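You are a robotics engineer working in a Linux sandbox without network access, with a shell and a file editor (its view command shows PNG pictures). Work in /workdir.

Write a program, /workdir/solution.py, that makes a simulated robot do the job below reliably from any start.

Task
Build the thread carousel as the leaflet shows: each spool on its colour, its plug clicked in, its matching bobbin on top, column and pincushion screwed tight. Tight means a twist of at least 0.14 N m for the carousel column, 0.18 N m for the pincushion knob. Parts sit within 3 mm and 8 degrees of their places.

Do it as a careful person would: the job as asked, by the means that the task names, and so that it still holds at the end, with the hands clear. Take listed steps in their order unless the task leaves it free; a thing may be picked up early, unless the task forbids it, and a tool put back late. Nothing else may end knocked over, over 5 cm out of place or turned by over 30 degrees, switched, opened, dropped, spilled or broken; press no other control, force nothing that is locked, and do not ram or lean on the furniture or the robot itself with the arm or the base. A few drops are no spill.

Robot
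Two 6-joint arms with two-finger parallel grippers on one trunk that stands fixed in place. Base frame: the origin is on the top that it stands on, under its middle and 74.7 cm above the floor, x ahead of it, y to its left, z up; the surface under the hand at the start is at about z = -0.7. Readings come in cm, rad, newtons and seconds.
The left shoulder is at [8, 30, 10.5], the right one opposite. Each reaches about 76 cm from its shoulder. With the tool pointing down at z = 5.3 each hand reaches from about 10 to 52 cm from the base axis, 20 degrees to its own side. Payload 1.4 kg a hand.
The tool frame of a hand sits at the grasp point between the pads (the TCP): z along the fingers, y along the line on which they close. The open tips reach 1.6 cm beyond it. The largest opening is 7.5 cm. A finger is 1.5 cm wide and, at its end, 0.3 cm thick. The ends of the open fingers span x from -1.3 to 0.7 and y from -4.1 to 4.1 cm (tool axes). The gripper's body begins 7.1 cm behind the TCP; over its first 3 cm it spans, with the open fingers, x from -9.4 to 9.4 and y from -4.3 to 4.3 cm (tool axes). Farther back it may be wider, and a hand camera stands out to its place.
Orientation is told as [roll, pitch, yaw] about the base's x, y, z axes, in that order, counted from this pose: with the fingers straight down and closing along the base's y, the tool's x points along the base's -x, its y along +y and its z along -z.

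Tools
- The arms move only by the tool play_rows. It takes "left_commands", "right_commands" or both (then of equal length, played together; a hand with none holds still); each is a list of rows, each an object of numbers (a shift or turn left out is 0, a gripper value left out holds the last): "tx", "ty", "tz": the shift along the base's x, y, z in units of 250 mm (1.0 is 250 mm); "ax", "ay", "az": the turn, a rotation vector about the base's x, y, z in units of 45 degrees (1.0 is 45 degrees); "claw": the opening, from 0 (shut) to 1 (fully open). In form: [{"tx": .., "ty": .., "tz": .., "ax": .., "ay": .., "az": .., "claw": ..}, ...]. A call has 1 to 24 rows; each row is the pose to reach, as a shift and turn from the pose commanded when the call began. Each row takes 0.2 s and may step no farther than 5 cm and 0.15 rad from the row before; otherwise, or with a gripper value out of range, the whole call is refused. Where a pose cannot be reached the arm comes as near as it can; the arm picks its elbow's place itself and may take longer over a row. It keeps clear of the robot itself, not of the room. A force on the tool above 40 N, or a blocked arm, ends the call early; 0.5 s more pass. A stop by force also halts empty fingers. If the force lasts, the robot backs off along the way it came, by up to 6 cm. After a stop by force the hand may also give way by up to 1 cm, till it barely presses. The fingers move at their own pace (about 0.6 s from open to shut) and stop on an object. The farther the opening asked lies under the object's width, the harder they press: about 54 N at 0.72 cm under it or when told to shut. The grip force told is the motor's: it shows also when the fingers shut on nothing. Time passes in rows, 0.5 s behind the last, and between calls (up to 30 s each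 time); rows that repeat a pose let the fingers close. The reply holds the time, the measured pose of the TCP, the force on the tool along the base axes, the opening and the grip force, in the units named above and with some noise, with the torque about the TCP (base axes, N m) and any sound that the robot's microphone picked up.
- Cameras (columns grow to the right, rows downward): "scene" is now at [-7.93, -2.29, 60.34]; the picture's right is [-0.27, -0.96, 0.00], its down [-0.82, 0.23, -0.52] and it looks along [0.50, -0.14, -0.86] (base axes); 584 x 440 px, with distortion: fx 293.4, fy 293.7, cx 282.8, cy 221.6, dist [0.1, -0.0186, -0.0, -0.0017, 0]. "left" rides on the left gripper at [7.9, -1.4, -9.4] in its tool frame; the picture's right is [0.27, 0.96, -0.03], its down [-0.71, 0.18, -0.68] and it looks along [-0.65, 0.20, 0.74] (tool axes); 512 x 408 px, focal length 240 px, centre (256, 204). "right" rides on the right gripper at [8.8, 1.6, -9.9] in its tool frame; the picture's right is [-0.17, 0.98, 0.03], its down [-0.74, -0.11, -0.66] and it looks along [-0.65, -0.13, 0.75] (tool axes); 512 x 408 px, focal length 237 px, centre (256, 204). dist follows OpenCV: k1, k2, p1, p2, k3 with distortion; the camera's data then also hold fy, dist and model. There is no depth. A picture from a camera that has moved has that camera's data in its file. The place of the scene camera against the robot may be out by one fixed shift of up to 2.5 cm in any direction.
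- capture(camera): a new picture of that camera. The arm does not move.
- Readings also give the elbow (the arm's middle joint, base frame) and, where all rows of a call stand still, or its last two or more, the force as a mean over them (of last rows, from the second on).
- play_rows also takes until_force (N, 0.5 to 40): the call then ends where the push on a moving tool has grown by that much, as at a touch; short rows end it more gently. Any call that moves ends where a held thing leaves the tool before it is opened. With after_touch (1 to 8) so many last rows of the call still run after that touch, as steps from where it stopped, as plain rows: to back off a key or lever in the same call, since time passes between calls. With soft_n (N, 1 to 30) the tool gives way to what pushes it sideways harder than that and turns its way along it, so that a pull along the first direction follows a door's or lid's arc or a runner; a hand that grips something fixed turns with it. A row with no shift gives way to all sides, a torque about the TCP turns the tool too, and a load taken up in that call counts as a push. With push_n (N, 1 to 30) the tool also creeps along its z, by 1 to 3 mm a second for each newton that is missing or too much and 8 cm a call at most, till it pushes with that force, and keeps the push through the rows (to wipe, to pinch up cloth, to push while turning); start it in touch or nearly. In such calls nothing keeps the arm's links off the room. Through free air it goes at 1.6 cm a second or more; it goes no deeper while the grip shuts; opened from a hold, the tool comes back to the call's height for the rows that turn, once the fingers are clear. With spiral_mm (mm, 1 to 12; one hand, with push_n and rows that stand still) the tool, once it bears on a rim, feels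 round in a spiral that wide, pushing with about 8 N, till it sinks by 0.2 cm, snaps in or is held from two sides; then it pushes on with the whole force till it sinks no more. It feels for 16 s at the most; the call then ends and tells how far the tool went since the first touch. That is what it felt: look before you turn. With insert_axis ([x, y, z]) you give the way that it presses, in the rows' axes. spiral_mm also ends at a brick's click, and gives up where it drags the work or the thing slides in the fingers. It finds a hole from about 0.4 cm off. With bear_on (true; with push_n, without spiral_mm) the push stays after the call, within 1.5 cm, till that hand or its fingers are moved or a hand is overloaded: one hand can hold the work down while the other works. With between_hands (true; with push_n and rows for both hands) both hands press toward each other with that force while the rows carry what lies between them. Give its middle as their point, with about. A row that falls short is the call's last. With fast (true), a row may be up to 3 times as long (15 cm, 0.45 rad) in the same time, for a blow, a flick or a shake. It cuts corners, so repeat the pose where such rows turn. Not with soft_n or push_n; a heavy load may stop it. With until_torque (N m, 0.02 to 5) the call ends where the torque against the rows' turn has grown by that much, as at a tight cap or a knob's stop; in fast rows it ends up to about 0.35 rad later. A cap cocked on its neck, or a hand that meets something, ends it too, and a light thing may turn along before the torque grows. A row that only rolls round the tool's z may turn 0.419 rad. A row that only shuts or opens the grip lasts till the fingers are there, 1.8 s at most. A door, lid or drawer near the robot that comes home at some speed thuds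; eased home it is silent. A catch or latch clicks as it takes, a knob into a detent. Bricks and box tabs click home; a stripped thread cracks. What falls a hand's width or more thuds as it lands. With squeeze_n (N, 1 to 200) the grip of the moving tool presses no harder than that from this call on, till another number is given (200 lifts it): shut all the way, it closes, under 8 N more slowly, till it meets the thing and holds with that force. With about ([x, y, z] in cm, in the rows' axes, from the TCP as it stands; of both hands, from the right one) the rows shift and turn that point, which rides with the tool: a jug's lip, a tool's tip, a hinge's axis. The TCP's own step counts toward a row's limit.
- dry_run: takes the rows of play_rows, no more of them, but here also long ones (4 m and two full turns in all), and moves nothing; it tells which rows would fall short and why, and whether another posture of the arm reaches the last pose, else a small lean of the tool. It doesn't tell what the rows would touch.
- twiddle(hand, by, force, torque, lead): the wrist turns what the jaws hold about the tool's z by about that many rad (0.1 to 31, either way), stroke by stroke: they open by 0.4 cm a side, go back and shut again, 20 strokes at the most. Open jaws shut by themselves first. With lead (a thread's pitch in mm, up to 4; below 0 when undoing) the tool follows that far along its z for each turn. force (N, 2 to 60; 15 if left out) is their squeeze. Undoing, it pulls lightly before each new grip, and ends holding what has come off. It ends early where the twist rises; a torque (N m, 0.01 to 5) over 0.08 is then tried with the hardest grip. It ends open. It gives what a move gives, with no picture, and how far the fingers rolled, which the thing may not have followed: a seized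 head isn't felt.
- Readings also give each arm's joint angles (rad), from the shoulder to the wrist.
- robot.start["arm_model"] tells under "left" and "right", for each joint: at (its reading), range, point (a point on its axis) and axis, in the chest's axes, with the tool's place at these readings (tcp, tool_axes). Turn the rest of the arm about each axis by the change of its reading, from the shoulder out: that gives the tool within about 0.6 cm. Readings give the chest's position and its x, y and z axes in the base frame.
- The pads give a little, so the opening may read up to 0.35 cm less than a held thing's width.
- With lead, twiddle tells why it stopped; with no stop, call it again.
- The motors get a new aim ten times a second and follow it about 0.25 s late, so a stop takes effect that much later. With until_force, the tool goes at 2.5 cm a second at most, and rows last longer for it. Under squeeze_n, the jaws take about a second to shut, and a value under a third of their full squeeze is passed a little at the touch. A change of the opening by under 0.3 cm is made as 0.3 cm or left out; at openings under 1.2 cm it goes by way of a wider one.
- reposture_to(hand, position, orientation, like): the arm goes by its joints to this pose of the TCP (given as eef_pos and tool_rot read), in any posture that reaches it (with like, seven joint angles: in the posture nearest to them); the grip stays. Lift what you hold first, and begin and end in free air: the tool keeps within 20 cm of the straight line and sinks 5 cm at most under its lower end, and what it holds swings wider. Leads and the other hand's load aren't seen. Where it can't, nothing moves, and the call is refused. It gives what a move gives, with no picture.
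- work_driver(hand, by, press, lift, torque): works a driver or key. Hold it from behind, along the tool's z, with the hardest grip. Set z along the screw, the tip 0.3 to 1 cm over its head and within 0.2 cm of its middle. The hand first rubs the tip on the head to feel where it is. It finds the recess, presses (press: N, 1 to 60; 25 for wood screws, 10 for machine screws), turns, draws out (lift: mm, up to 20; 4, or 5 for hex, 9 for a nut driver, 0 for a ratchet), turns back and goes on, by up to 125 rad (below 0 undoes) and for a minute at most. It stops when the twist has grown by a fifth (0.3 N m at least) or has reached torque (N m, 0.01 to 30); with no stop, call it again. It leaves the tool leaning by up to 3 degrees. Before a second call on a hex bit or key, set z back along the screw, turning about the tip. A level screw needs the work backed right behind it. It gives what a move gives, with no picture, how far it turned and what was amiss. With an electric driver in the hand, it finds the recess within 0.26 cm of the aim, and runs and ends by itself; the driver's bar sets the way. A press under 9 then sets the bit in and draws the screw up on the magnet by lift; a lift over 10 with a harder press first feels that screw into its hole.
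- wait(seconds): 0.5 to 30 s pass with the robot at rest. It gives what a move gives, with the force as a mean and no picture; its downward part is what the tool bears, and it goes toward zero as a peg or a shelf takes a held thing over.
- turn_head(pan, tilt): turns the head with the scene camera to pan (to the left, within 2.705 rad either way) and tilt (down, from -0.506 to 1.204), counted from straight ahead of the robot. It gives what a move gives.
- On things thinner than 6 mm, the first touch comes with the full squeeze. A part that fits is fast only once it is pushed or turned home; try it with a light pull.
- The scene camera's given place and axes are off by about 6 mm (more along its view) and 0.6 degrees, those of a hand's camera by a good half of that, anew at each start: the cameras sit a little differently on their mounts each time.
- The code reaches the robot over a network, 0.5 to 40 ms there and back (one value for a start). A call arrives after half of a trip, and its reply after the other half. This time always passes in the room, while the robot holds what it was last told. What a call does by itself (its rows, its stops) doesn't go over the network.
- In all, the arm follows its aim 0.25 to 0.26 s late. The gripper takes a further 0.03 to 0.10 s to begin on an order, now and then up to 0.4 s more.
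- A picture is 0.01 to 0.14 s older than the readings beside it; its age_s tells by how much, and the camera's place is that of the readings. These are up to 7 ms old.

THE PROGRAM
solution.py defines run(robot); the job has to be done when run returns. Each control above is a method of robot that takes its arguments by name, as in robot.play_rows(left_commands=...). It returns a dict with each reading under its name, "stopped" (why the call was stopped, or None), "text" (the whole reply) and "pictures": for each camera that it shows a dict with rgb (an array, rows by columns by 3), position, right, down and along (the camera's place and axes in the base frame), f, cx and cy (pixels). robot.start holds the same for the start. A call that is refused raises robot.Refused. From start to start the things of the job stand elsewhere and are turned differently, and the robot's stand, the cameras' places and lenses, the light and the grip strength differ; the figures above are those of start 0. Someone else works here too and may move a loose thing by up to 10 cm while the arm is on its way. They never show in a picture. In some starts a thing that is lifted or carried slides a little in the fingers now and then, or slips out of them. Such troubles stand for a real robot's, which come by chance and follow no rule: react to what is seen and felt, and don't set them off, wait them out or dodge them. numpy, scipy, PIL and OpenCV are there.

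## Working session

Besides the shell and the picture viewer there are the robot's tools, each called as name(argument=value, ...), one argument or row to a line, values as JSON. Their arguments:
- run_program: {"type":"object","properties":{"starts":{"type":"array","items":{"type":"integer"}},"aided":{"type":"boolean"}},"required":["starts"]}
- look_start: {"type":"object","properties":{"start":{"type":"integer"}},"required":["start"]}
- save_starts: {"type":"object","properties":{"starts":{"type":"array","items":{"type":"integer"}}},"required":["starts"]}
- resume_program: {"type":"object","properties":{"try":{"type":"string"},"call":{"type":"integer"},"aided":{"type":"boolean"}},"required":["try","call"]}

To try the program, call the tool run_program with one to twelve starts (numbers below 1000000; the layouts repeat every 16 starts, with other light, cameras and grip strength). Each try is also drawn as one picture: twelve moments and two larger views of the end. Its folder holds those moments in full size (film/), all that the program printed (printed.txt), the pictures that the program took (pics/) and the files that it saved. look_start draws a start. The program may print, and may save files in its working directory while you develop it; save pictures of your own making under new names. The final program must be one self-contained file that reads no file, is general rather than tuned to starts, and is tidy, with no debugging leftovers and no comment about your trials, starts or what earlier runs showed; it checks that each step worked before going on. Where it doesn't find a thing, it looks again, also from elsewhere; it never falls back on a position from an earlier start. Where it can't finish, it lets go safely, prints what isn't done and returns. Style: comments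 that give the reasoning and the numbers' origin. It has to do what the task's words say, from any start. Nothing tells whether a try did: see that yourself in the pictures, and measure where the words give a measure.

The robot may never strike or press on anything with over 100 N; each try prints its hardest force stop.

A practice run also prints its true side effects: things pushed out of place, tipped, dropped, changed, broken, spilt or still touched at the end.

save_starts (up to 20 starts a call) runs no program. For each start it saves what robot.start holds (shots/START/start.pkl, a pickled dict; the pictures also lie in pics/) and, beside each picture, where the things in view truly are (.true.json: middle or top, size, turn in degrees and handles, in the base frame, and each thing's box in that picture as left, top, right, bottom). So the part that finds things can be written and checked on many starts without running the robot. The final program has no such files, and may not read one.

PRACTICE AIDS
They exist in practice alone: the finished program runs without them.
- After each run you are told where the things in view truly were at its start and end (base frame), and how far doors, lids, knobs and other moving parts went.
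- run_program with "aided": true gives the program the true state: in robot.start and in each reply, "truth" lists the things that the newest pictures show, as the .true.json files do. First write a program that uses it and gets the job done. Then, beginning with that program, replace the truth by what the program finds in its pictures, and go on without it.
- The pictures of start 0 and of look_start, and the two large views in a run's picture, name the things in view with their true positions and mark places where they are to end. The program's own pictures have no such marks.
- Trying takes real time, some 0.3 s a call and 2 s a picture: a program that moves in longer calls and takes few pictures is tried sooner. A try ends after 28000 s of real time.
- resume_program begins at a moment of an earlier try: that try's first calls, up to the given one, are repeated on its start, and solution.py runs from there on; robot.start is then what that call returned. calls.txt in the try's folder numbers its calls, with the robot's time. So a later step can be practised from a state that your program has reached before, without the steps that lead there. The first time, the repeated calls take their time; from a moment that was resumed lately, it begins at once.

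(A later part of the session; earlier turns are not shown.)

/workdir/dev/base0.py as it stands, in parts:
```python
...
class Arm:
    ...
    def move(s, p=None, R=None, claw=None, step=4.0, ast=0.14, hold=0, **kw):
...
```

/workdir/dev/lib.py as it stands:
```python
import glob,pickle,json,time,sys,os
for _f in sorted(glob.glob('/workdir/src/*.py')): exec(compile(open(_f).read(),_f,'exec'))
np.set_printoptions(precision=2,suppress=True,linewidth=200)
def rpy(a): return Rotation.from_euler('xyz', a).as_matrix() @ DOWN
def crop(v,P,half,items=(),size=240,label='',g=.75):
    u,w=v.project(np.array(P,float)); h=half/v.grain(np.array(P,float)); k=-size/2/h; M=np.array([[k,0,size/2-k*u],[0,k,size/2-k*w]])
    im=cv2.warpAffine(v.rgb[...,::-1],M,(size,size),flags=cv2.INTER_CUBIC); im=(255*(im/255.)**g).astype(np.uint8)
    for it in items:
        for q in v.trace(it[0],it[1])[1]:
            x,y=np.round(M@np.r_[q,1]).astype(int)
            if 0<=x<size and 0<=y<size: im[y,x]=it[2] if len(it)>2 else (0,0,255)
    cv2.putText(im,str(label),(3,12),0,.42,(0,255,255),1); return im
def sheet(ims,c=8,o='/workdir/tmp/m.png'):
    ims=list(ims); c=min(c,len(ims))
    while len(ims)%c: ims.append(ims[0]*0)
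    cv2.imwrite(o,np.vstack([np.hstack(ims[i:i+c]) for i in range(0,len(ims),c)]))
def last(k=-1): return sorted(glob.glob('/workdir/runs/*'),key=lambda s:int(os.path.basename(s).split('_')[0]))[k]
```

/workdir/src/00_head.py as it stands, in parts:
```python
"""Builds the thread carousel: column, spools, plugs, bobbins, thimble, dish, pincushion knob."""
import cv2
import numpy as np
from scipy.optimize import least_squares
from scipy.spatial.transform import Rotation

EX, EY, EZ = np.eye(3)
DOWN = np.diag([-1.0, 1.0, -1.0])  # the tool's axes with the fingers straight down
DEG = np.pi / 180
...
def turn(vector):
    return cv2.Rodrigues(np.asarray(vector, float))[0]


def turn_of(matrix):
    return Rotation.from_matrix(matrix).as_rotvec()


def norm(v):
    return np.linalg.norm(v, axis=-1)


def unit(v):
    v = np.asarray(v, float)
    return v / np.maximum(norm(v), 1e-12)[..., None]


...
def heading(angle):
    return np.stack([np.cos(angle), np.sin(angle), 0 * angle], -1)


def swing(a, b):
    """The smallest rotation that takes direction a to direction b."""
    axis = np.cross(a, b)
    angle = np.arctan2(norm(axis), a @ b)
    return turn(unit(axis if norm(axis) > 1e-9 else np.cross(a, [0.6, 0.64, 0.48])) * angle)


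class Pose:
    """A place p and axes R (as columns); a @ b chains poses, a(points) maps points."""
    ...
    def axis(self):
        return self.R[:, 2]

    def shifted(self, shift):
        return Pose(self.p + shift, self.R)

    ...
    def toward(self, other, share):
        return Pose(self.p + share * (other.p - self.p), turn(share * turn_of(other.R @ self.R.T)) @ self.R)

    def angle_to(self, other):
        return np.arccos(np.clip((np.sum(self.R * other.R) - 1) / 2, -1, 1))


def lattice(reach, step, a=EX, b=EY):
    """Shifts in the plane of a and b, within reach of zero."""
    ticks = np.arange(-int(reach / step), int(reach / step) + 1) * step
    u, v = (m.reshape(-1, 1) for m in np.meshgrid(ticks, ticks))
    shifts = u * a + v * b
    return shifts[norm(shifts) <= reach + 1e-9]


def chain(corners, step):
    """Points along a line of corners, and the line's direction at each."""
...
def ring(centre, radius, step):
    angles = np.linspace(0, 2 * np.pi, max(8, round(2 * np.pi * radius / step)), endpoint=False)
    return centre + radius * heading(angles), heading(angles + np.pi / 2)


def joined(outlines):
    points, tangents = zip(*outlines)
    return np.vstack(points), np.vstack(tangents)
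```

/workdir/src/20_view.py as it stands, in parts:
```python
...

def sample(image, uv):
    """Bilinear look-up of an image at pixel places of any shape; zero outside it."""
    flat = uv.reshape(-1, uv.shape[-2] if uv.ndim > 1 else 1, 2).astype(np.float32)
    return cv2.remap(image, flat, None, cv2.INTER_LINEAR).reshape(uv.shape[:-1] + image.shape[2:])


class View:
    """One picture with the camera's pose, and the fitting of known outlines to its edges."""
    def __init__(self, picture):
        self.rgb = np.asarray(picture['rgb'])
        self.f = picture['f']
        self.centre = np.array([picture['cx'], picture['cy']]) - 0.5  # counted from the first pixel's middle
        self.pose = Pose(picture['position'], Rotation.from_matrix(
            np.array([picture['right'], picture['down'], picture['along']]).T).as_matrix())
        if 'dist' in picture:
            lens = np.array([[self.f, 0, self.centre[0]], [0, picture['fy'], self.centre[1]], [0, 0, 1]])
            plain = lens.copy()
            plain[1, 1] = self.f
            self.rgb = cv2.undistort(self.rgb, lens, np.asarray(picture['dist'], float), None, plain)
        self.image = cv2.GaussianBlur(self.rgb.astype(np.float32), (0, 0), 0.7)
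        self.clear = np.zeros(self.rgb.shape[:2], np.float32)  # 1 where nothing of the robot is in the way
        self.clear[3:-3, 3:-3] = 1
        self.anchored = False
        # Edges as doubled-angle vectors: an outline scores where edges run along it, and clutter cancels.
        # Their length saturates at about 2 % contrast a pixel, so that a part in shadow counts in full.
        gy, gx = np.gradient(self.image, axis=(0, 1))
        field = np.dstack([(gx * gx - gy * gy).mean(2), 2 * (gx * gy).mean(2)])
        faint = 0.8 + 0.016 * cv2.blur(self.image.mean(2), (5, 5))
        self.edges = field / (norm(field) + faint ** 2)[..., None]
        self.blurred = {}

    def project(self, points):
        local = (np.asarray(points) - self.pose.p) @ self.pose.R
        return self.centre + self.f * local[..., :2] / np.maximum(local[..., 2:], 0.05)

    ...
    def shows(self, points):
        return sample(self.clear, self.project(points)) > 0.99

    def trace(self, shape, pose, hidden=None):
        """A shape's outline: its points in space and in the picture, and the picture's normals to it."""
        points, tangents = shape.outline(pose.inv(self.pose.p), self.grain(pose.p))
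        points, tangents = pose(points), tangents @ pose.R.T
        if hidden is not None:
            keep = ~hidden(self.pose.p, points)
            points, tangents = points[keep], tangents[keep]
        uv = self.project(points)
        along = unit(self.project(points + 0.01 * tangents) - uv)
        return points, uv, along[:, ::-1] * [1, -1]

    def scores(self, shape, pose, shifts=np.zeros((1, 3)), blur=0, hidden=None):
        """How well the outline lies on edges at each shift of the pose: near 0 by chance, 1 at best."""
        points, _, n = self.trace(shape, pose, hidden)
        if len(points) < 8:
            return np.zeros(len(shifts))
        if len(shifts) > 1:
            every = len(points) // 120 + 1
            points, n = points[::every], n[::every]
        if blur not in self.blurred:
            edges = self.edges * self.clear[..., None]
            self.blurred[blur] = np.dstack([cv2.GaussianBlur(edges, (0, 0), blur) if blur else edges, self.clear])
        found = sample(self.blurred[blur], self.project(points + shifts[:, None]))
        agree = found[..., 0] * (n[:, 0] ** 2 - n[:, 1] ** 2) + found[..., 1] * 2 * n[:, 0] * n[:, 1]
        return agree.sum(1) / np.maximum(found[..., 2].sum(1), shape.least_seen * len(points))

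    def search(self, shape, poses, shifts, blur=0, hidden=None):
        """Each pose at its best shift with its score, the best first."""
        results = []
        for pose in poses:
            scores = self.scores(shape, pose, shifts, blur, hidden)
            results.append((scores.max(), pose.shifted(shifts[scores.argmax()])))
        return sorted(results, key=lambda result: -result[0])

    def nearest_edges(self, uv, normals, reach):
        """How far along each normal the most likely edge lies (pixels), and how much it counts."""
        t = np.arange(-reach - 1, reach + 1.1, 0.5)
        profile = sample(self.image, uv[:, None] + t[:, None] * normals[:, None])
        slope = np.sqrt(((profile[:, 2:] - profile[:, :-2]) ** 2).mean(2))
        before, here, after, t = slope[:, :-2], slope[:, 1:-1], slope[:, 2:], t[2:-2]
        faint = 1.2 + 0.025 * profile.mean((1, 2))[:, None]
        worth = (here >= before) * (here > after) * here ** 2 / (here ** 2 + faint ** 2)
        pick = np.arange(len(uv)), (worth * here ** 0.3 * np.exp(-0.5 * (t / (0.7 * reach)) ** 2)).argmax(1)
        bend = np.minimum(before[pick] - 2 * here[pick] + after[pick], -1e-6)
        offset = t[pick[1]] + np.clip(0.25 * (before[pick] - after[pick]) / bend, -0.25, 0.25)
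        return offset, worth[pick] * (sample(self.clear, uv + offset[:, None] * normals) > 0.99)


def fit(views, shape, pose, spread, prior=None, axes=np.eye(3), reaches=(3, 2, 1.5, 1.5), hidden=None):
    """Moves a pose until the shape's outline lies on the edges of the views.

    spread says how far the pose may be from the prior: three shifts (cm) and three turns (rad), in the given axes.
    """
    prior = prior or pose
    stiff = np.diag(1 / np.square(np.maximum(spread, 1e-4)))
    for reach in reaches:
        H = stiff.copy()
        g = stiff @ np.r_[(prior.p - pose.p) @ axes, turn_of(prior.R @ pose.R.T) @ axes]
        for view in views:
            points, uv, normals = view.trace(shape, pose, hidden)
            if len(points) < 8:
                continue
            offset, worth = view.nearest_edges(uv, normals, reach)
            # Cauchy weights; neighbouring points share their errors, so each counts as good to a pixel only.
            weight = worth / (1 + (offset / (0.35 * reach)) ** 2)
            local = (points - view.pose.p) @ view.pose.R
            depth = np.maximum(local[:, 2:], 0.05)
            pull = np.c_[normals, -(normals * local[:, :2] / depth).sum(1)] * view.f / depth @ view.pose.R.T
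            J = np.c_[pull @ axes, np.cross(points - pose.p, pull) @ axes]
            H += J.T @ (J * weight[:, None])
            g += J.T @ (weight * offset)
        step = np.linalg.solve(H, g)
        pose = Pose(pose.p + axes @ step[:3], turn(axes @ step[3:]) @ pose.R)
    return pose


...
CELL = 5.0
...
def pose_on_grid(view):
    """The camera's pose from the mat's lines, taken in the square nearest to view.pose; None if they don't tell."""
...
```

View /workdir/tmp/m.png

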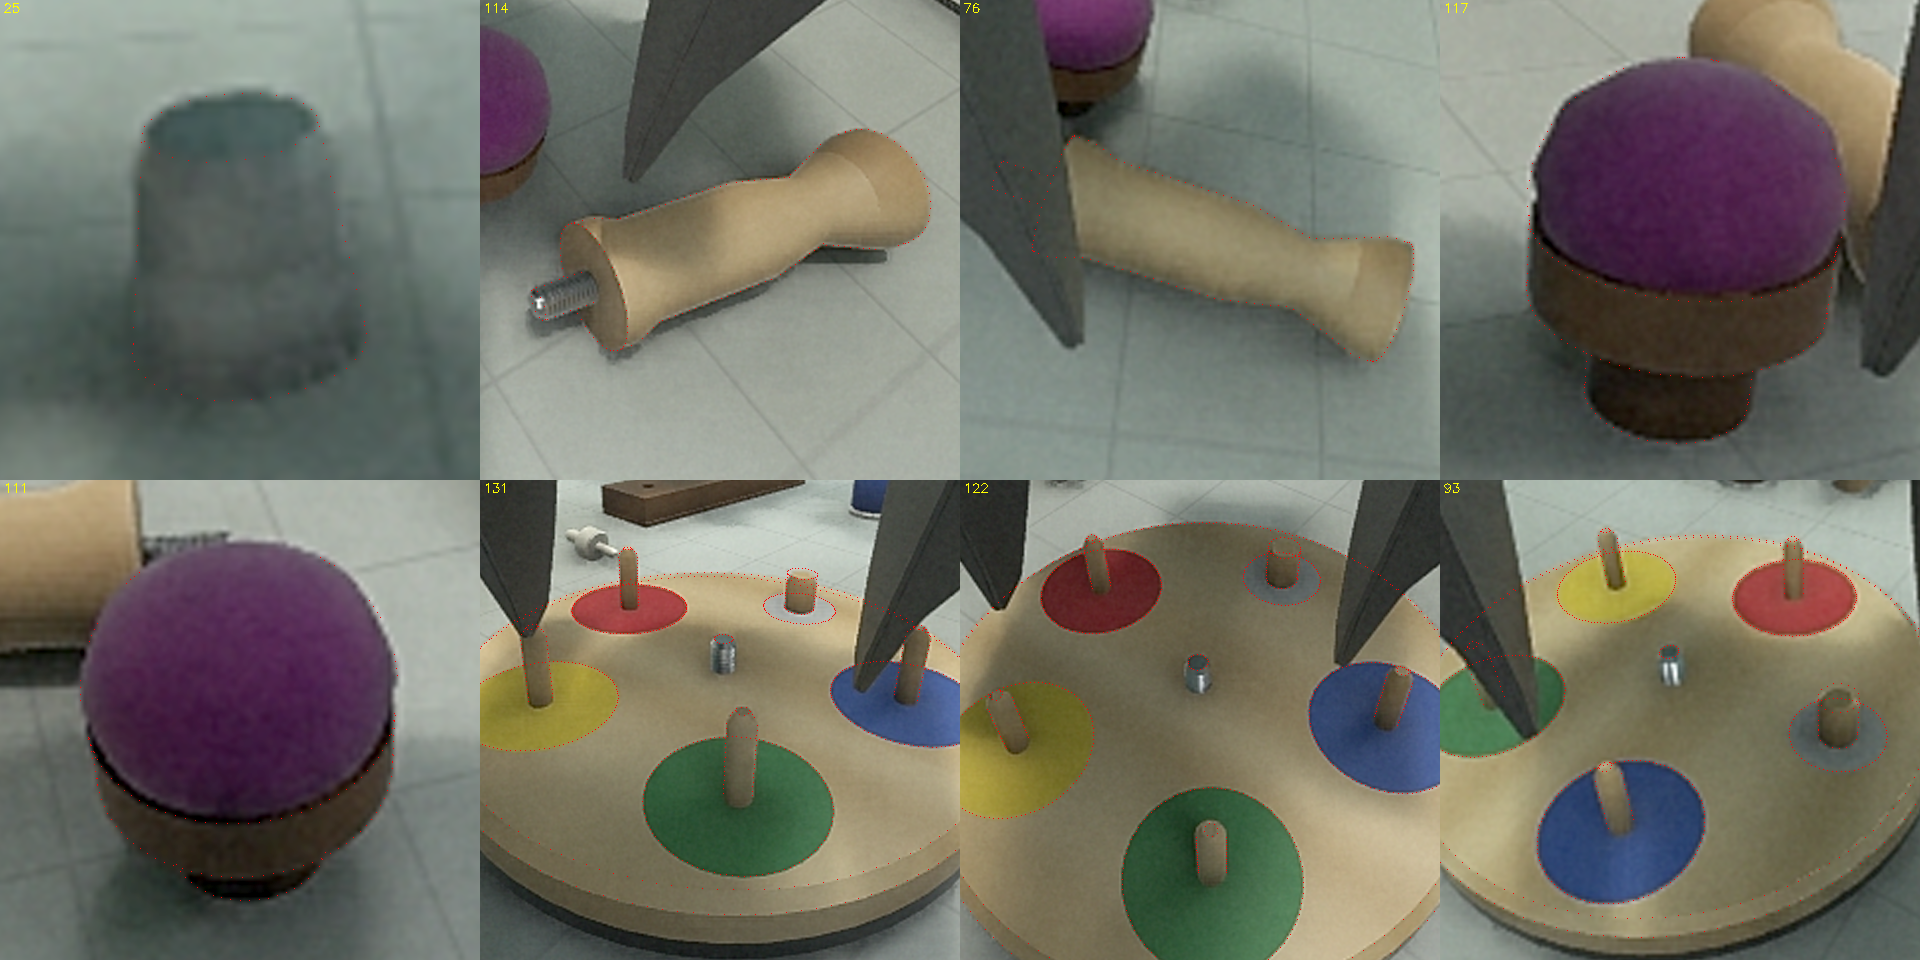

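```bash
cd /workdir && df -h . | tail -1 && python3 - <<'E'
s=open('src/20_view.py').read()
s=s.replace("""        self.clear = np.zeros(self.rgb.shape[:2], np.float32)  # 1 where nothing of the robot is in the way
        self.clear[3:-3, 3:-3] = 1
""","""        self.sight = np.zeros(self.rgb.shape[:2], np.float32)  # how far each pixel sees before something is in the way
        self.sight[3:-3, 3:-3] = FAR
""")
s=s.replace('''def sample(image, uv):
    """Bilinear look-up of an image at pixel places of any shape; zero outside it."""''','''FAR = 999.0


def sample(image, uv, mode=cv2.INTER_LINEAR):
    """An image's values at pixel places of any shape; zero outside it."""''').replace("None, cv2.INTER_LINEAR).reshape","None, mode).reshape")
s=s.replace("""        return sample(self.clear, self.project(points)) > 0.99
""","""        depth = (points - self.pose.p) @ self.pose.axis
        return (depth > 1) & (depth < sample(self.sight, self.project(points), cv2.INTER_NEAREST))

    def patch(self, points, grow=2):
        \"\"\"The pixels that the hull of some points covers.\"\"\"
        mask = np.zeros(self.sight.shape, np.uint8)
        points = points[(points - self.pose.p) @ self.pose.axis > 1]
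        if len(points) > 2:
            hull = cv2.convexHull(np.round(self.project(points)).astype(np.int32))
            cv2.fillConvexPoly(mask, hull, 1)
            cv2.polylines(mask, [hull], True, 1, 2 * grow + 1)
        return mask > 0

    def screen(self, points, depth=None):
        \"\"\"Notes that a body with these corners hides what is behind it.\"\"\"
        mask = self.patch(points, 1)
        depth = depth or ((points - self.pose.p) @ self.pose.axis).max() + 1
        self.sight[mask] = np.minimum(self.sight[mask], depth)
""")
s=s.replace(", hidden=None)",")").replace(", hidden)",")").replace("""        if hidden is not None:
            keep = ~hidden(self.pose.p, points)
            points, tangents = points[keep], tangents[keep]
""","")
s=s.replace("""            edges = self.edges * self.clear[..., None]
            self.blurred[blur] = np.dstack([cv2.GaussianBlur(edges, (0, 0), blur) if blur else edges, self.clear])
        found = sample(self.blurred[blur], self.project(points + shifts[:, None]))
""","""            self.blurred[blur] = cv2.GaussianBlur(self.edges, (0, 0), blur)
        points = points + shifts[:, None]
        found, seen = sample(self.blurred[blur], self.project(points)), self.shows(points)
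""").replace("self.blurred = {}","self.blurred = {0: self.edges}")
s=s.replace("return agree.sum(1) / np.maximum(found[..., 2].sum(1),","return (agree * seen).sum(1) / np.maximum(seen.sum(1),")
s=s.replace("worth[pick] * (sample(self.clear, uv + offset[:, None] * normals) > 0.99)","worth[pick]").replace("weight = worth / (1","weight = view.shows(points) * worth / (1")
open('src/20_view.py','w').write(s)
s=open('src/00_head.py').read()
s=s.replace("from scipy.spatial.transform","from scipy.spatial import ConvexHull\nfrom scipy.spatial.transform").replace("import cv2\n","import itertools\n\nimport cv2\n")
open('src/00_head.py','w').write(s)
E
cat > src/10_shapes.py <<'E'

class Solid:
    """A box, or with two half sizes a cylinder along z, for clearance checks."""

    def __init__(self, pose, *half):
        self.pose, self.half = pose, np.array(half, float)

    @classmethod
    def rod(cls, a, b, radius):
        return cls(Pose((a + b) / 2, swing(EZ, unit(b - a))), radius, norm(b - a) / 2 + 0.8 * radius)

    def distance(self, points):
        local = (points - self.pose.p) @ self.pose.R
        if len(self.half) == 2:
            local = np.stack([np.hypot(local[..., 0], local[..., 1]), local[..., 2]], -1)
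        over = np.abs(local) - self.half
        return norm(np.maximum(over, 0)) + np.minimum(over.max(-1), 0)

    def corners(self):
        if len(self.half) == 2:
            return self.pose(np.vstack([ring(end * self.half[1] * EZ, self.half[0], 0.4)[0] for end in (1, -1)]))
        return self.pose(np.array(list(itertools.product((1, -1), repeat=3))) * self.half)


# ---------------------------------------------------------------- the things' shapes
# All sizes are in cm, measured in hand-camera pictures against the mat's grid.

class Wire:
    """A shape whose outline is a fixed set of lines."""

    def __init__(self, outlines, least_seen=0.5):
        self.lines = joined(outlines)
        self.least_seen = least_seen  # scores are taken over at least this share of the outline

    def outline(self, eye, grain):
        return self.lines


class Lathe:
    """A turned part: (radius, height) corners from its foot up, and the circles that show as edges.

    Its frame has z along the axis, upward as it is fitted, and its origin half way up.
    """
    least_seen = 0.6

    def __init__(self, profile, circles, hollow=None):
        self.height = profile[-1][1]
        self.profile = np.array(profile, float) - [0, self.height / 2]
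        self.circles = np.array(circles, float) - [0, self.height / 2]
        self.hollow = hollow  # a circle that is seen through the open top
        self.radius = self.profile[:, 0].max()
        self.levels = self.profile[:, 1] + 1e-6 * np.arange(len(profile))

    def at(self, height):
        """The point of the axis at a height over the foot."""
        return (height - self.height / 2) * EZ

    def radius_at(self, z):
        return np.interp(z, self.levels, self.profile[:, 0], left=0, right=0)

    def solids(self, pose):
        """One cylinder for each stretch between the profile's shoulders."""
        change = np.diff(self.profile, axis=0)
        cuts = 1 + np.nonzero((change[:, 1] == 0) & (np.abs(change[:, 0]) > 0.3))[0]
        return [Solid(pose @ Pose(EZ * (part[0, 1] + part[-1, 1]) / 2), part[:, 0].max(), np.ptp(part[:, 1]) / 2)
                for part in np.split(self.profile, cuts)]

    def outline(self, eye, grain):
        step = max(2 * grain, (self.height + 2 * self.radius) / 70)
        lines = [ring(z * EZ, r, step) for r, z in self.circles]
        bearing, away = np.arctan2(eye[1], eye[0]), max(norm(eye[:2]), 1e-6)
        for (r0, z0), (r1, z1) in zip(self.profile, self.profile[1:]):
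            if z1 > z0 and r0 > 0:  # a cone's contour: the two lines along which its face is edge-on to the eye
                cosine = (r0 + (r1 - r0) * (eye[2] - z0) / (z1 - z0)) / away
                for side in (1, -1) if abs(cosine) < 1 else ():
                    out = heading(bearing + side * np.arccos(cosine))
                    lines.append(chain([r0 * out + z0 * EZ, r1 * out + z1 * EZ], step))
        points, tangents = joined(lines)
        way = points[:, None] + unit(eye - points)[:, None] * np.geomspace(0.06, self.height + self.radius, 22)[:, None]
        seen = (norm(way[..., :2]) > self.radius_at(way[..., 2]) - 0.02).all(1)
        lines = [(points[seen], tangents[seen])]
        if self.hollow and eye[2] > 0.6 * away:
            lines.append(ring(self.at(self.hollow[1]), self.hollow[0], step / 2))
        return joined(lines)


class Bar:
    """A rectangular block with its length along z."""
    least_seen = 0.5

    def __init__(self, *size):
        self.half = np.array(size) / 2
        self.height, self.radius = size[2], max(size[:2]) / 2

    def radius_at(self, z):
        return self.half[:2].min() + 0 * z

    def solids(self, pose):
        return [Solid(pose, *self.half)]

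    def outline(self, eye, grain):
        lines = []
        for along, a, b in ((0, 1, 2), (1, 2, 0), (2, 0, 1)):
            for sa, sb in itertools.product((1, -1), repeat=2):
                if sa * eye[a] > self.half[a] or sb * eye[b] > self.half[b]:
                    middle = sa * np.eye(3)[a] + sb * np.eye(3)[b]
                    lines.append(chain([(middle + end * np.eye(3)[along]) * self.half for end in (1, -1)], 0.4))
        return joined(lines)


SPOOL = Lathe([(1.65, 0), (1.65, 0.33), (1.53, 0.33), (1.53, 4.17), (1.65, 4.17), (1.65, 4.5)],
              [(1.65, 0), (1.53, 0.33), (1.65, 4.17), (1.65, 4.5), (1.43, 4.5), (0.62, 4.5), (0.43, 4.5)])
BOBBIN = Lathe([(0, 0), (0, 0.09), (0.95, 0.09), (0.95, 1.08), (0, 1.08), (0, 1.17)],  # its flanges are clear
               [(0.95, 0.09), (0.95, 1.08), (0.4, 1.08)])
PLUG = Lathe([(0.16, 0), (0.34, 0.3), (0.34, 1.46), (0.85, 1.46), (0.85, 2.42), (0.24, 2.42), (0.24, 3.5), (0.1, 3.7)],
             [(0.16, 0), (0.85, 1.46), (0.85, 2.42), (0.1, 3.7)])
THIMBLE = Lathe([(0.99, 0), (0.72, 2.0)], [(0.99, 0), (0.72, 2.0)])
DISH = Lathe([(2.89, 0), (2.89, 1.4)], [(2.89, 0), (2.89, 1.4), (2.62, 1.4)], hollow=(0.45, 0.4))
COLUMN = Lathe([(1.6, 0), (1.6, 0.47), (0.91, 2.4), (1.25, 4.2), (1.25, 7.58), (1.49, 8.36), (1.49, 8.8), (0.36, 8.8),
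                (0.36, 10.25)], [(1.6, 0), (1.49, 8.8), (0.36, 10.25)])
KNOB = Lathe([(1.19, 0), (1.19, 1.71), (2.09, 1.71), (2.09, 2.81), (2.13, 3.1), (2.06, 3.61), (1.85, 4.09), (1.5, 4.48),
              (1.05, 4.77), (0.3, 4.95)], [(1.19, 0), (2.09, 1.71), (2.09, 2.81)])
BLOCK = Bar(2.0, 4.5, 18.0)

# The base, with its origin on the mat: five posts on painted discs, the thimble's peg on its x axis.
BASE_RADIUS, DECK, PIN_TOP, PEG_TOP, STUD_TOP = 8.4, 2.0, 4.4, 3.6, 3.15
POSTS = 5.6 * heading(np.arange(5) * 72 * DEG) + DECK * EZ
BASE = Wire([ring(POSTS[0], 1.39, 0.2), ring(1.7 * EZ, BASE_RADIUS, 0.6)] + [ring(p, 2.18, 0.2) for p in POSTS[1:]], 0.25)

E
cat > src/30_kin.py <<'E'

# ---------------------------------------------------------------- the robot's geometry

class Chain:
    """An arm's kinematics in the base frame, for many postures at once.

    A posture is (bearing, shoulder, elbow, wrist, side tilt, roll): the joint readings, but counted from the
    geometric zero and in one sense for both arms. Shoulder, elbow and wrist add up to the hand's pitch.
    """

    def __init__(self, model, chest):
        real = [0, 1, 3, 4, 5, 6]  # the model's third joint is a dummy
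        points, axes = np.array(model['point'])[real] + chest, np.array(model['axis'])[real]
        tool = Pose(np.array(model['tcp']) + chest, Rotation.from_matrix(np.array(model['tool_axes']).T).as_matrix())
        hub = points[5] + tool.axis * ((points[4] - points[5]) @ tool.axis)  # where the last two axes meet
        self.foot = points[0] * [1, 1, 0]
        self.hand = (tool.p - hub) @ tool.R
        out = unit((hub - self.foot) * [1, 1, 0])
        flat = [complex((p - self.foot) @ out, p[2]) for p in (*points[1:4], hub)]
        self.shoulder, self.lengths = flat[0], np.abs(np.diff(flat))
        across = np.cross(EZ, out)
        sense = np.sign((axes * [EZ, across, across, across, out, tool.axis]).sum(1))
        ends = (np.array(model['range'])[real] - np.array(model['at'])[real, None]) * sense[:, None]
        self.low, self.high = self.posture(tool.p, tool.R) + np.sort(ends).T
        self.low[2] = 0.3  # an elbow straighter than this hardly steers the reach
        self.low[4], self.high[4] = -1.3, 1.3  # beyond this, wrist and roll are nearly the same axis

    def posture(self, p, R):
        upper, fore, wrist = self.lengths
        hub, z = p - R @ self.hand - self.foot, R[..., 2]
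        bearing = np.arctan2(hub[..., 1], hub[..., 0])
        out = heading(bearing)
        pitch = np.arctan2(-(z * out).sum(-1), -z[..., 2])
        side = np.arcsin(np.clip((z * heading(bearing + np.pi / 2)).sum(-1), -1, 1))
        hinge = out * np.cos(pitch)[..., None] - EZ * np.sin(pitch)[..., None]
        roll = np.arctan2((R[..., 1] * hinge).sum(-1), -(R[..., 0] * hinge).sum(-1))
        span = norm(hub[..., :2]) + 1j * hub[..., 2] + 1j * wrist * np.exp(-1j * pitch) - self.shoulder
        elbow = np.arccos(np.clip((np.abs(span) ** 2 - upper ** 2 - fore ** 2) / (2 * upper * fore), -1, 1))
        shoulder = -np.angle(span) - np.angle(upper + fore * np.exp(1j * elbow))
        return np.stack([bearing, shoulder, elbow, pitch - shoulder - elbow, side, roll], -1)

    def margin(self, posture):
        """How far the nearest joint is from its end (rad); below zero the posture can't be taken."""
        return np.minimum(posture - self.low, self.high - posture).min(-1)

    def joints(self, posture):
        """The places of shoulder, elbow, wrist and hub."""
        links = self.lengths * np.exp(-1j * np.cumsum(posture[..., 1:4], -1)) * [1, 1, -1j]
        flat = self.shoulder + np.cumsum(np.concatenate([0 * links[..., :1], links], -1), -1)
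        return self.foot + flat.real[..., None] * heading(posture[..., :1]) + flat.imag[..., None] * EZ

    def hinge(self, posture):
        """The axis of the side tilt."""
        pitch = posture[..., 1:4].sum(-1)[..., None]
        return heading(posture[..., 0]) * np.cos(pitch) - EZ * np.sin(pitch)

    def tool(self, posture):
        angles = np.stack([posture[..., 0], posture[..., 1:4].sum(-1), posture[..., 4]], -1)
        R = Rotation.from_euler('ZYX', angles).as_matrix() @ DOWN @ Rotation.from_rotvec(posture[..., 5:] * EZ).as_matrix()
        return self.joints(posture)[..., 3, :] + R @ self.hand, R

    def jacobian(self, posture, point):
        """For each joint, the shift of a point on the hand and the hand's turn, per rad."""
        across = heading(posture[0] + np.pi / 2)
        axes = np.array([EZ, across, across, across, self.hinge(posture), self.tool(posture)[1][:, 2]])
        pivots = np.vstack([self.foot, self.joints(posture)[[0, 1, 2, 3, 3]]])
        return np.c_[np.cross(axes, point - pivots), axes]


WIDEST, TIP = 7.5, 1.6  # the largest opening; how far the tips reach beyond the TCP
# A finger in tool axes, y counted outward from its pad: the outline that its own camera sees, and three cross-sections.
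FINGER_OUTLINE = np.array([(-4.67, 0.19, -3), (-0.75, 0, 1.57), (0.5, 0, 1.6), (0.57, 0.26, 1.62), (0.57, 0.91, -1.85),
                           (0.68, 2.5, -4.1)])
FINGER = np.array([[(-0.75, 0, TIP), (0.52, 0, TIP), (0.57, 0.28, TIP), (-0.75, 0.28, TIP)],
                   [(-3.7, 0.14, -1.85), (0.52, 0, -1.85), (0.57, 0.91, -1.85), (-3.7, 0.9, -1.85)],
                   [(-8.6, 0.35, -7.1), (1.0, 0, -7.1), (1.0, 4.3, -6.5), (-8.6, 3.4, -7.1)]])
RAIL = np.array(list(itertools.product((-9.4, 1.4), (-5.0, 5.0), (-7.0, -10.1))))  # the gripper's body


def pair(points, gap):
    """Points of one finger, on both fingers at an opening."""
    return [(points + EY * gap / 2) * [1, side, 1] for side in (1, -1)]


class HandShape:
    """The gripper at one opening: convex pieces, and balls (x, y, z, radius) over its surface and its camera."""

    def __init__(self, gap, camera):
        fingers = pair(FINGER, gap)
        pieces = [finger[k:k + 2].reshape(-1, 3) for finger in fingers for k in (0, 1)] + [RAIL]
        self.faces = [np.unique(ConvexHull(piece).equations.round(5), axis=0) for piece in pieces]
        lines = [(RAIL[[0, 2, 6, 4, 0]], 1.4), (RAIL[[1, 3, 7, 5, 1]], 2.5)]
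        lines += [([(-8, y, -7), (0, y, -7)], 1.6) for y in (-3.3, -1.6, 0, 1.6, 3.3)]
        for finger in fingers:
            lines += [(finger[:, k], 1.1) for k in range(4)]
            lines += [(share * finger[:, 2] + (1 - share) * finger[:, 3], 1.6) for share in (0.33, 0.67)]
        points = np.vstack([RAIL] + [f.reshape(-1, 3) for f in fingers] + [chain(*line)[0] for line in lines])
        lens = camera.p - 1.2 * camera.axis
        balls = [(*lens, 2.4), (-8.3, 0, -11, 2.5)] + [(-4.4, 0, z, 3.3) for z in (-11, -14, -17)]
        balls += [(*p, 1.1) for p in chain([lens, (-2, 0, -12.5)], 1.5)[0]]
        self.balls = np.vstack([np.c_[points, np.zeros(len(points))], balls])
        self.camera, self.depths = camera, None

    def distance(self, points):
        pieces = [(points @ faces[:, :3].T + faces[:, 3]).max(-1) for faces in self.faces]
        return np.min(pieces + [norm(points - ball[:3]) - ball[3] for ball in self.balls if ball[3] > 0], 0)

    def sight(self, view):
        """For each pixel of the hand's own camera, the depth at which it meets the gripper."""
        if self.depths is None:
            height, width = view.sight.shape
            rays = (view.rays(np.mgrid[0.5:width:2, 0.5:height:2].T) @ self.camera.R.T).astype(np.float32)
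            depths = np.full(rays.shape[:2], FAR, np.float32)
            for faces in self.faces:
                rate = rays @ faces[:, :3].T.astype(np.float32) + 1e-9
                meets = -(faces[:, :3] @ self.camera.p + faces[:, 3]).astype(np.float32) / rate
                enters, leaves = np.where(rate < 0, meets, 0).max(2), np.where(rate > 0, meets, FAR).min(2)
                depths = np.minimum(depths, np.where(enters < leaves, enters + 0.15, FAR))
            self.depths = cv2.erode(depths, np.ones((3, 3), np.uint8))
        return cv2.resize(self.depths, view.sight.shape[::-1], interpolation=cv2.INTER_NEAREST)

E
cat > src/40_arm.py <<'E'

# ---------------------------------------------------------------- an arm

class Setback(Exception):
    """A step didn't work out; the caller looks again and starts it anew."""


class Slipped(Setback):
    """What the hand held has left it."""


# Friction holds each joint this far short of its aim (rad), as the readings show after a slow move.
STICTION = np.array([0.004, 0.013, 0.010, 0.009, 0.011, 0.011])


class Arm:
    """Moves one hand by its true pose on the mat.

    The readings are off by a fixed angle in each joint (offsets, fitted to the pictures) and by some play and
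    sag (residue, taken from the latest picture).
    """

    def __init__(self, rig, side):
        start = rig.robot.start
        self.rig, self.side = rig, side
        self.inward = 1 if side == 'right' else -1  # the sense of a bearing toward the other arm
        self.chain = Chain(start['arm_model'][side], np.array(start['chest position']))
        self.aim = self.reading  # rows count from the pose last commanded, which the robot doesn't tell
        self.offsets, self.residue, self.sag = np.zeros(6), Pose(), np.zeros(6)
        self.camera = self.reading.inv @ View(start['pictures'][side]).pose
        self.shapes = {}
        self.held, self.grip = None, None  # the thing in the fingers, and its pose in tool axes

    def value(self, name):
        return self.rig.state[f'{self.side}_{name}']

    @property
    def other(self):
        return next(arm for arm in self.rig.arms if arm is not self)

    @property
    def gap(self):
        return self.value('finger_gap')

    @property
    def reading(self):
        return Pose(self.value('eef_pos'), Rotation.from_euler('xyz', self.value('tool_rot')).as_matrix() @ DOWN)

    @property
    def posture(self):
        reading = self.reading
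        return self.chain.posture(reading.p, reading.R)

    @property
    def pose(self):
        return Pose(*self.places(self.posture))

    @property
    def foot(self):
        return self.rig.stand(self.chain.foot)

    def places(self, postures):
        """The hand's true place and axes at postures as read."""
        p, R = self.chain.tool(postures + self.offsets)
        return self.rig.stand(p) + self.residue.p, self.residue.R @ self.rig.stand.R @ R

    def postures(self, poses):
        """The postures, as read, at which the hand truly has these poses."""
        back = self.rig.stand.inv
        p, R = np.array([pose.p for pose in poses]), np.array([pose.R for pose in poses])
        return self.chain.posture(back(p - self.residue.p), back.R @ self.residue.R.T @ R) - self.offsets

    def margin(self, postures):
        return np.minimum(self.chain.margin(postures), self.chain.margin(postures + self.offsets))

    def shape(self, gap=None):
        gap = round(self.gap if gap is None else gap, 1)
        if gap not in self.shapes:
            self.shapes[gap] = HandShape(gap, self.camera)
        return self.shapes[gap]

    # ---- clearance

    def limbs(self, posture=None):
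        """The arm as solids, for the other one to keep clear of: its links, then its hand."""
        posture = self.posture if posture is None else posture
        shoulder, elbow, wrist, hub = self.rig.stand(self.chain.joints(posture))
        hand, hinge = Pose(*self.places(posture)), self.rig.stand.R @ self.chain.hinge(posture)
        return [Solid.rod(shoulder, elbow, 4.5), Solid.rod(elbow, wrist, 6), Solid.rod(wrist, hub, 4),
                Solid.rod(hub, hub + 6 * hinge, 3.5), Solid.rod(hub, hand((-4.4, 0, -11)), 3.5),
                Solid.rod(hand((-2, 0, -12)), hand(self.camera.p), 2.4),
                Solid(hand @ Pose((-4, 0, -6.5)), 5.4, self.gap / 2 + 4, 4),
                Solid(hand @ Pose((-1.7, 0, -0.5)), 2.4, self.gap / 2 + 1, 2.1)]

    def clearance(self, postures, solids, gap=None, load=None):
        """How near the hand, its wrist and its load come to the solids and to the arm's own upper link."""
        balls = self.shape(gap).balls
        if load is not None:
            balls = np.vstack([balls, np.c_[load, np.zeros(len(load))]])
        p, R = self.places(postures)
        joints = self.rig.stand(self.chain.joints(postures))
        motor = joints[:, 3] + 5.5 * self.chain.hinge(postures) @ self.rig.stand.R.T
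        forearm = [joints[:, 1] * share + joints[:, 2] * (1 - share) for share in (0, 0.3, 0.65, 1)]
        points = np.concatenate([p[:, None] + balls[:, :3] @ R.transpose(0, 2, 1), np.stack([motor] + forearm, 1)], 1)
        radii = np.r_[balls[:, 3], 4, 4, 5, 6, 6]
        link = unit(joints[:, 1] - joints[:, 0])[:, None]
        hand = points[:, :-4] - joints[:, :1]
        along = np.clip((hand * link).sum(2), 0, self.chain.lengths[0])[..., None]
        nearest = (norm(hand - along * link) - radii[:-4]).min(1) - 3.2
        for solid in solids:
            rows = np.minimum(solid.distance(p - 7 * R[:, :, 2]) - 15, solid.distance(joints[:, 2]) - 32) < nearest
            if rows.any():
                nearest[rows] = np.minimum(nearest[rows], (solid.distance(points[rows]) - radii).min(1))
        return nearest

    def load(self):
        """Points over the held thing, in tool axes."""
        return None if self.held is None else np.vstack([s.corners()[::3] for s in self.held.shape.solids(self.grip)])

    # ---- moving

    def rows(self, postures):
        p, R = self.chain.tool(np.array(postures))
        moves = np.c_[(p - self.aim.p) / 25, turn_of(R @ self.aim.R.T) / (45 * DEG)]
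        return [dict(zip(('tx', 'ty', 'tz', 'ax', 'ay', 'az'), move)) for move in moves.tolist()]

    def play(self, postures, gap=None, **options):
        """Commands postures, one a row. The robot counts anew from where a move was cut short."""
        for first in range(0, len(postures), 24):
            batch = postures[first:first + 24]
            rows = self.rows(batch)
            if gap is not None:
                rows = [dict(row, claw=float(np.clip(gap / WIDEST, 0, 1))) for row in rows]
            reply = self.rig.call('play_rows', **{f'{self.side}_commands': rows}, **options)
            trouble = reply['stopped'] or next((reply[key] for key in reply if 'out of reach' in key), None)
            self.aim = self.reading if trouble else Pose(*self.chain.tool(batch[-1]))
            if self.held is not None and self.gap < 0.15:
                raise Slipped(f'the {self.held} slipped out')
            if trouble:
                raise Setback(f'the {self.side} arm stopped: {trouble}')

    def paced(self, stops, pace=1.0):
        """Postures along straight lines in joint space, no farther apart than a row may step (5 cm, 0.15 rad)."""
        postures = []
        for a, b in zip(stops, stops[1:]):
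            p, R = self.chain.tool(np.linspace(a, b, 13))
            angle = norm(turn_of(R[1:] @ R[:-1].transpose(0, 2, 1))).max()
            count = int(12 * max(norm(np.diff(p, axis=0)).max() / 4.5, angle / 0.14) / pace) + 1
            postures += list(np.linspace(a, b, count + 1)[1:])
        return np.array(postures)

    @property
    def aimed(self):
        return self.chain.posture(self.aim.p, self.aim.R)

    def routes(self, start, goal):
        """Ways to try, as postures to pass: straight, lifted from the shoulder, by the rest posture, then by chance."""
        def lifted(posture, by):
            return posture - by * np.eye(6)[1]

        def drawn_in(posture, roll):
            return np.r_[posture[0], self.rest[1:5], roll]

        yield []
        for by in (0.12, 0.25, 0.4, 0.6):
            yield [lifted((start + goal) / 2, by)]
            yield [lifted(start, by), lifted(goal, by)]
        yield [drawn_in(start, start[5]), drawn_in(goal, goal[5])]
        chance = np.random.default_rng(0)
        for wide in np.linspace(0.15, 0.7, 120):
            yield [lifted(end, wide / 2) + wide * chance.normal(size=6) * [0.5, 0.5, 0.7, 0.7, 0.7, 1] for end in (start, goal)]

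    def travel(self, goal, gap=None):
        """Takes the arm to a posture by a way that keeps 2 cm from everything, or what its two ends allow."""
        start, load, solids = self.aimed, self.load(), self.rig.obstacles() + self.other.limbs()
        if self.other.held is not None:
            solids += self.other.held.shape.solids(self.other.pose @ self.other.grip)
        wide = max(self.gap, gap or 0)
        ends = self.clearance(np.array([start, goal]), solids, wide, load)
        best = (-FAR, None)
        for stops in self.routes(start, goal):
            stops = [start, *(np.clip(stop, self.chain.low + 0.05, self.chain.high - 0.05) for stop in stops), goal]
            way = self.paced(stops, 0.4)
            gone = np.cumsum(norm(np.diff(self.chain.tool(np.vstack([start, way]))[0], axis=0)))
            wanted = np.minimum(2.0, np.minimum(ends[0] + 0.15 * gone, ends[1] + 0.15 * (gone[-1] - gone)) - 0.3)
            spare = (self.clearance(way, solids, wide, load) - wanted).min()
            if spare > max(best[0], -1.0) and self.can_do(way[np.linspace(0, len(way) - 1, min(len(way), 24)).astype(int)]):
                best = (spare, stops)
            if best[0] >= 0:
                break
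        if best[1] is None:
            raise Setback(f'the {self.side} arm finds no free way')
        way = self.paced(best[1])
        before = way[-2] if len(way) > 1 else start
        self.play([*way[:-1], goal + 0.3 * (before - goal), goal], gap)  # the last step is split, to come in gently

    def can_do(self, postures):
        """Asks the robot, which knows its own body better than the solids here."""
        try:
            reply = self.rig.robot.dry_run(**{f'{self.side}_commands': self.rows(postures)})
        except self.rig.robot.Refused:
            return False
        return not any('fall short' in key for key in reply)

    @property
    def rest(self):
        """Drawn back and raised, the hand over the arm's own part of the mat."""
        return np.array([0.15 * self.inward, -2.25, 2.0, -0.25, 0, 0])

    def line(self, goal, step=1.5, start=None):
        """Postures along the straight line to a pose."""
        start = start or self.pose
        count = int(max(norm(goal.p - start.p) / step, start.angle_to(goal) / 0.09)) + 1
        postures = self.postures([start.toward(goal, (k + 1) / count) for k in range(count)])
        return np.clip(postures, self.chain.low, self.chain.high - 0.025)

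    def glide(self, goal, step=1.5, gap=None):
        """Moves straight to a pose, each joint aimed ahead by what its friction holds it back."""
        postures = self.line(goal, step)
        lead = 0.8 * STICTION * np.tanh(np.diff(np.vstack([self.posture, postures]), axis=0) / 0.002)
        self.play(self.paced([self.aimed, *(postures + self.sag + lead)]), gap)

    @staticmethod
    def shiver(count, first=1.7, last=0.0):
        """Aims that swing to and fro by a little more than friction holds. Dying away, they leave each joint in the
        middle of its dead band, some 0.3 mm from the aim instead of 3. Neighbouring joints swing against each other,
        which keeps the fingertips nearly still."""
        size = np.linspace(first, last, count) * (-1.0) ** np.arange(count)
        return np.outer(size, STICTION * [1, 1, -1, 1, -1, 1])

    def settle(self, goal):
        """Brings the hand exactly to a nearby pose in free air."""
        postures = self.line(goal)
        aim = postures[-1] + self.sag
        self.play(self.paced([self.aimed, *(postures[:-1] + self.sag), *(aim + self.shiver(8))]))
        self.sag += 0.6 * np.clip(postures[-1] - self.posture, -0.02, 0.02)

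    def fingers(self, gap, squeeze=None):
        self.play([self.aimed], gap, **({'squeeze_n': squeeze} if squeeze else {}))

    # ---- seeing

    def look(self):
        """Takes a picture, and from the mat's lines in it learns where the hand truly is."""
        return self.anchor(View(self.rig.robot.capture(camera=self.side)['pictures'][self.side]))

    def anchor(self, view):
        expected = self.pose
        view.pose = expected @ self.camera
        seen = pose_on_grid(view)
        if seen is not None:
            # All squares look alike. The right one is told at the wrist, which the joints' errors move least.
            miss = (seen @ self.camera.inv)(-self.chain.hand) - expected(-self.chain.hand)
            cells = np.round(miss / CELL) * [CELL, CELL, 0]
            if not self.rig.calibrated or (norm(miss - cells) < 1.2 and seen.angle_to(view.pose) < 4 * DEG):
                view.pose, view.anchored = seen.shifted(-cells), True
                self.is_at(view.pose @ self.camera.inv)
        view.hand, view.posture = view.pose @ self.camera.inv, self.posture
        view.sight = np.minimum(view.sight, self.shape().sight(view))
        return view

    def is_at(self, pose):
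        self.residue = Pose()
        model = self.pose
        self.residue = Pose(pose.p - model.p, pose.R @ model.R.T)

    def find_camera(self, views):
        """The camera sits some mm from where its data say; the open fingers in its pictures tell where."""
        fingers = Wire([chain(side, 0.15) for side in pair(FINGER_OUTLINE, self.gap)])
        for view in views:
            view.pose = self.camera
        guesses = [Pose(self.camera.axis * k) for k in np.arange(-1.2, 1.3, 0.3)]
        shifts = lattice(1.2, 0.06, *self.camera.R.T[:2])
        pose = max((view.search(fingers, guesses, shifts, blur=2)[0] for view in views), key=lambda r: r[0])[1]
        pose = fit(views, fingers, pose, [0.4] * 3 + [0.003] * 3, Pose(), reaches=(5, 3, 2, 1.5, 1.5))
        self.camera, self.shapes = pose.inv @ self.camera, {}

E
cat > dev/fitleaf.py <<'E'
exec(open('/workdir/dev/lib.py').read())
ims=[]
for s in (10,14,7,4):
    d=pickle.load(open(f'/workdir/shots/{s}/start.pkl','rb')); v=View(d['pictures']['scene'])
    z=json.load(open(f'/workdir/shots/{s}/pics/000_scene.true.json'))['things'][0]['foot_top_z'][0]
    def card(W,H): return Wire([chain([(0,-W/2,0),(0,W/2,0),(0,W/2,H),(0,-W/2,H),(0,-W/2,0)],1.)])
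    best=(0,)
    for W in (42,):
      for H in (28,29.7,31.5):
        for lean in (10,14,18,22):
            r=v.search(card(W,H),[Pose((56,0,z+.2),turn(EZ*a*DEG)@turn(EY*lean*DEG)) for a in range(-14,15,2)],lattice(14,.6),blur=2)[0]
            P=fit([v],card(W,H),r[1],[3,3,.3,.01,.1,.1],reaches=(5,4,3,2,2)); sc=v.scores(card(W,H),P)[0]
            if sc>best[0]: best=(sc,W,H,P)
    sc,W,H,P=best; print(s,sc,W,H,P.p-z*EZ,Rotation.from_matrix(P.R).as_euler('ZYX',True))
    im=v.rgb[...,::-1].copy()
    for q in v.trace(card(W,H),P)[1]: cv2.circle(im,tuple(np.round(q).astype(int)),0,(0,0,255))
    ims.append(cv2.resize(im[:220,170:420],None,fx=1.9,fy=1.9))
sheet(ims)
E
python3 dev/fitleaf.py
```

```text
/dev/vda        252G  1.6G   80G   2% /
10 0.9316624793261509 42 29.7 [55.04 -2.    0.76] [-6.22 29.65 -0.69]
14 0.9498002500641314 42 29.7 [55.7  -4.27  1.39] [-13.58  28.44  -0.91]
7 0.9665857632355477 42 29.7 [56.2   0.4   0.88] [-2.26 29.76 -0.58]
4 0.9470156306810793 42 29.7 [53.67 -4.26  1.46] [-2.23 28.97  0.04]
```

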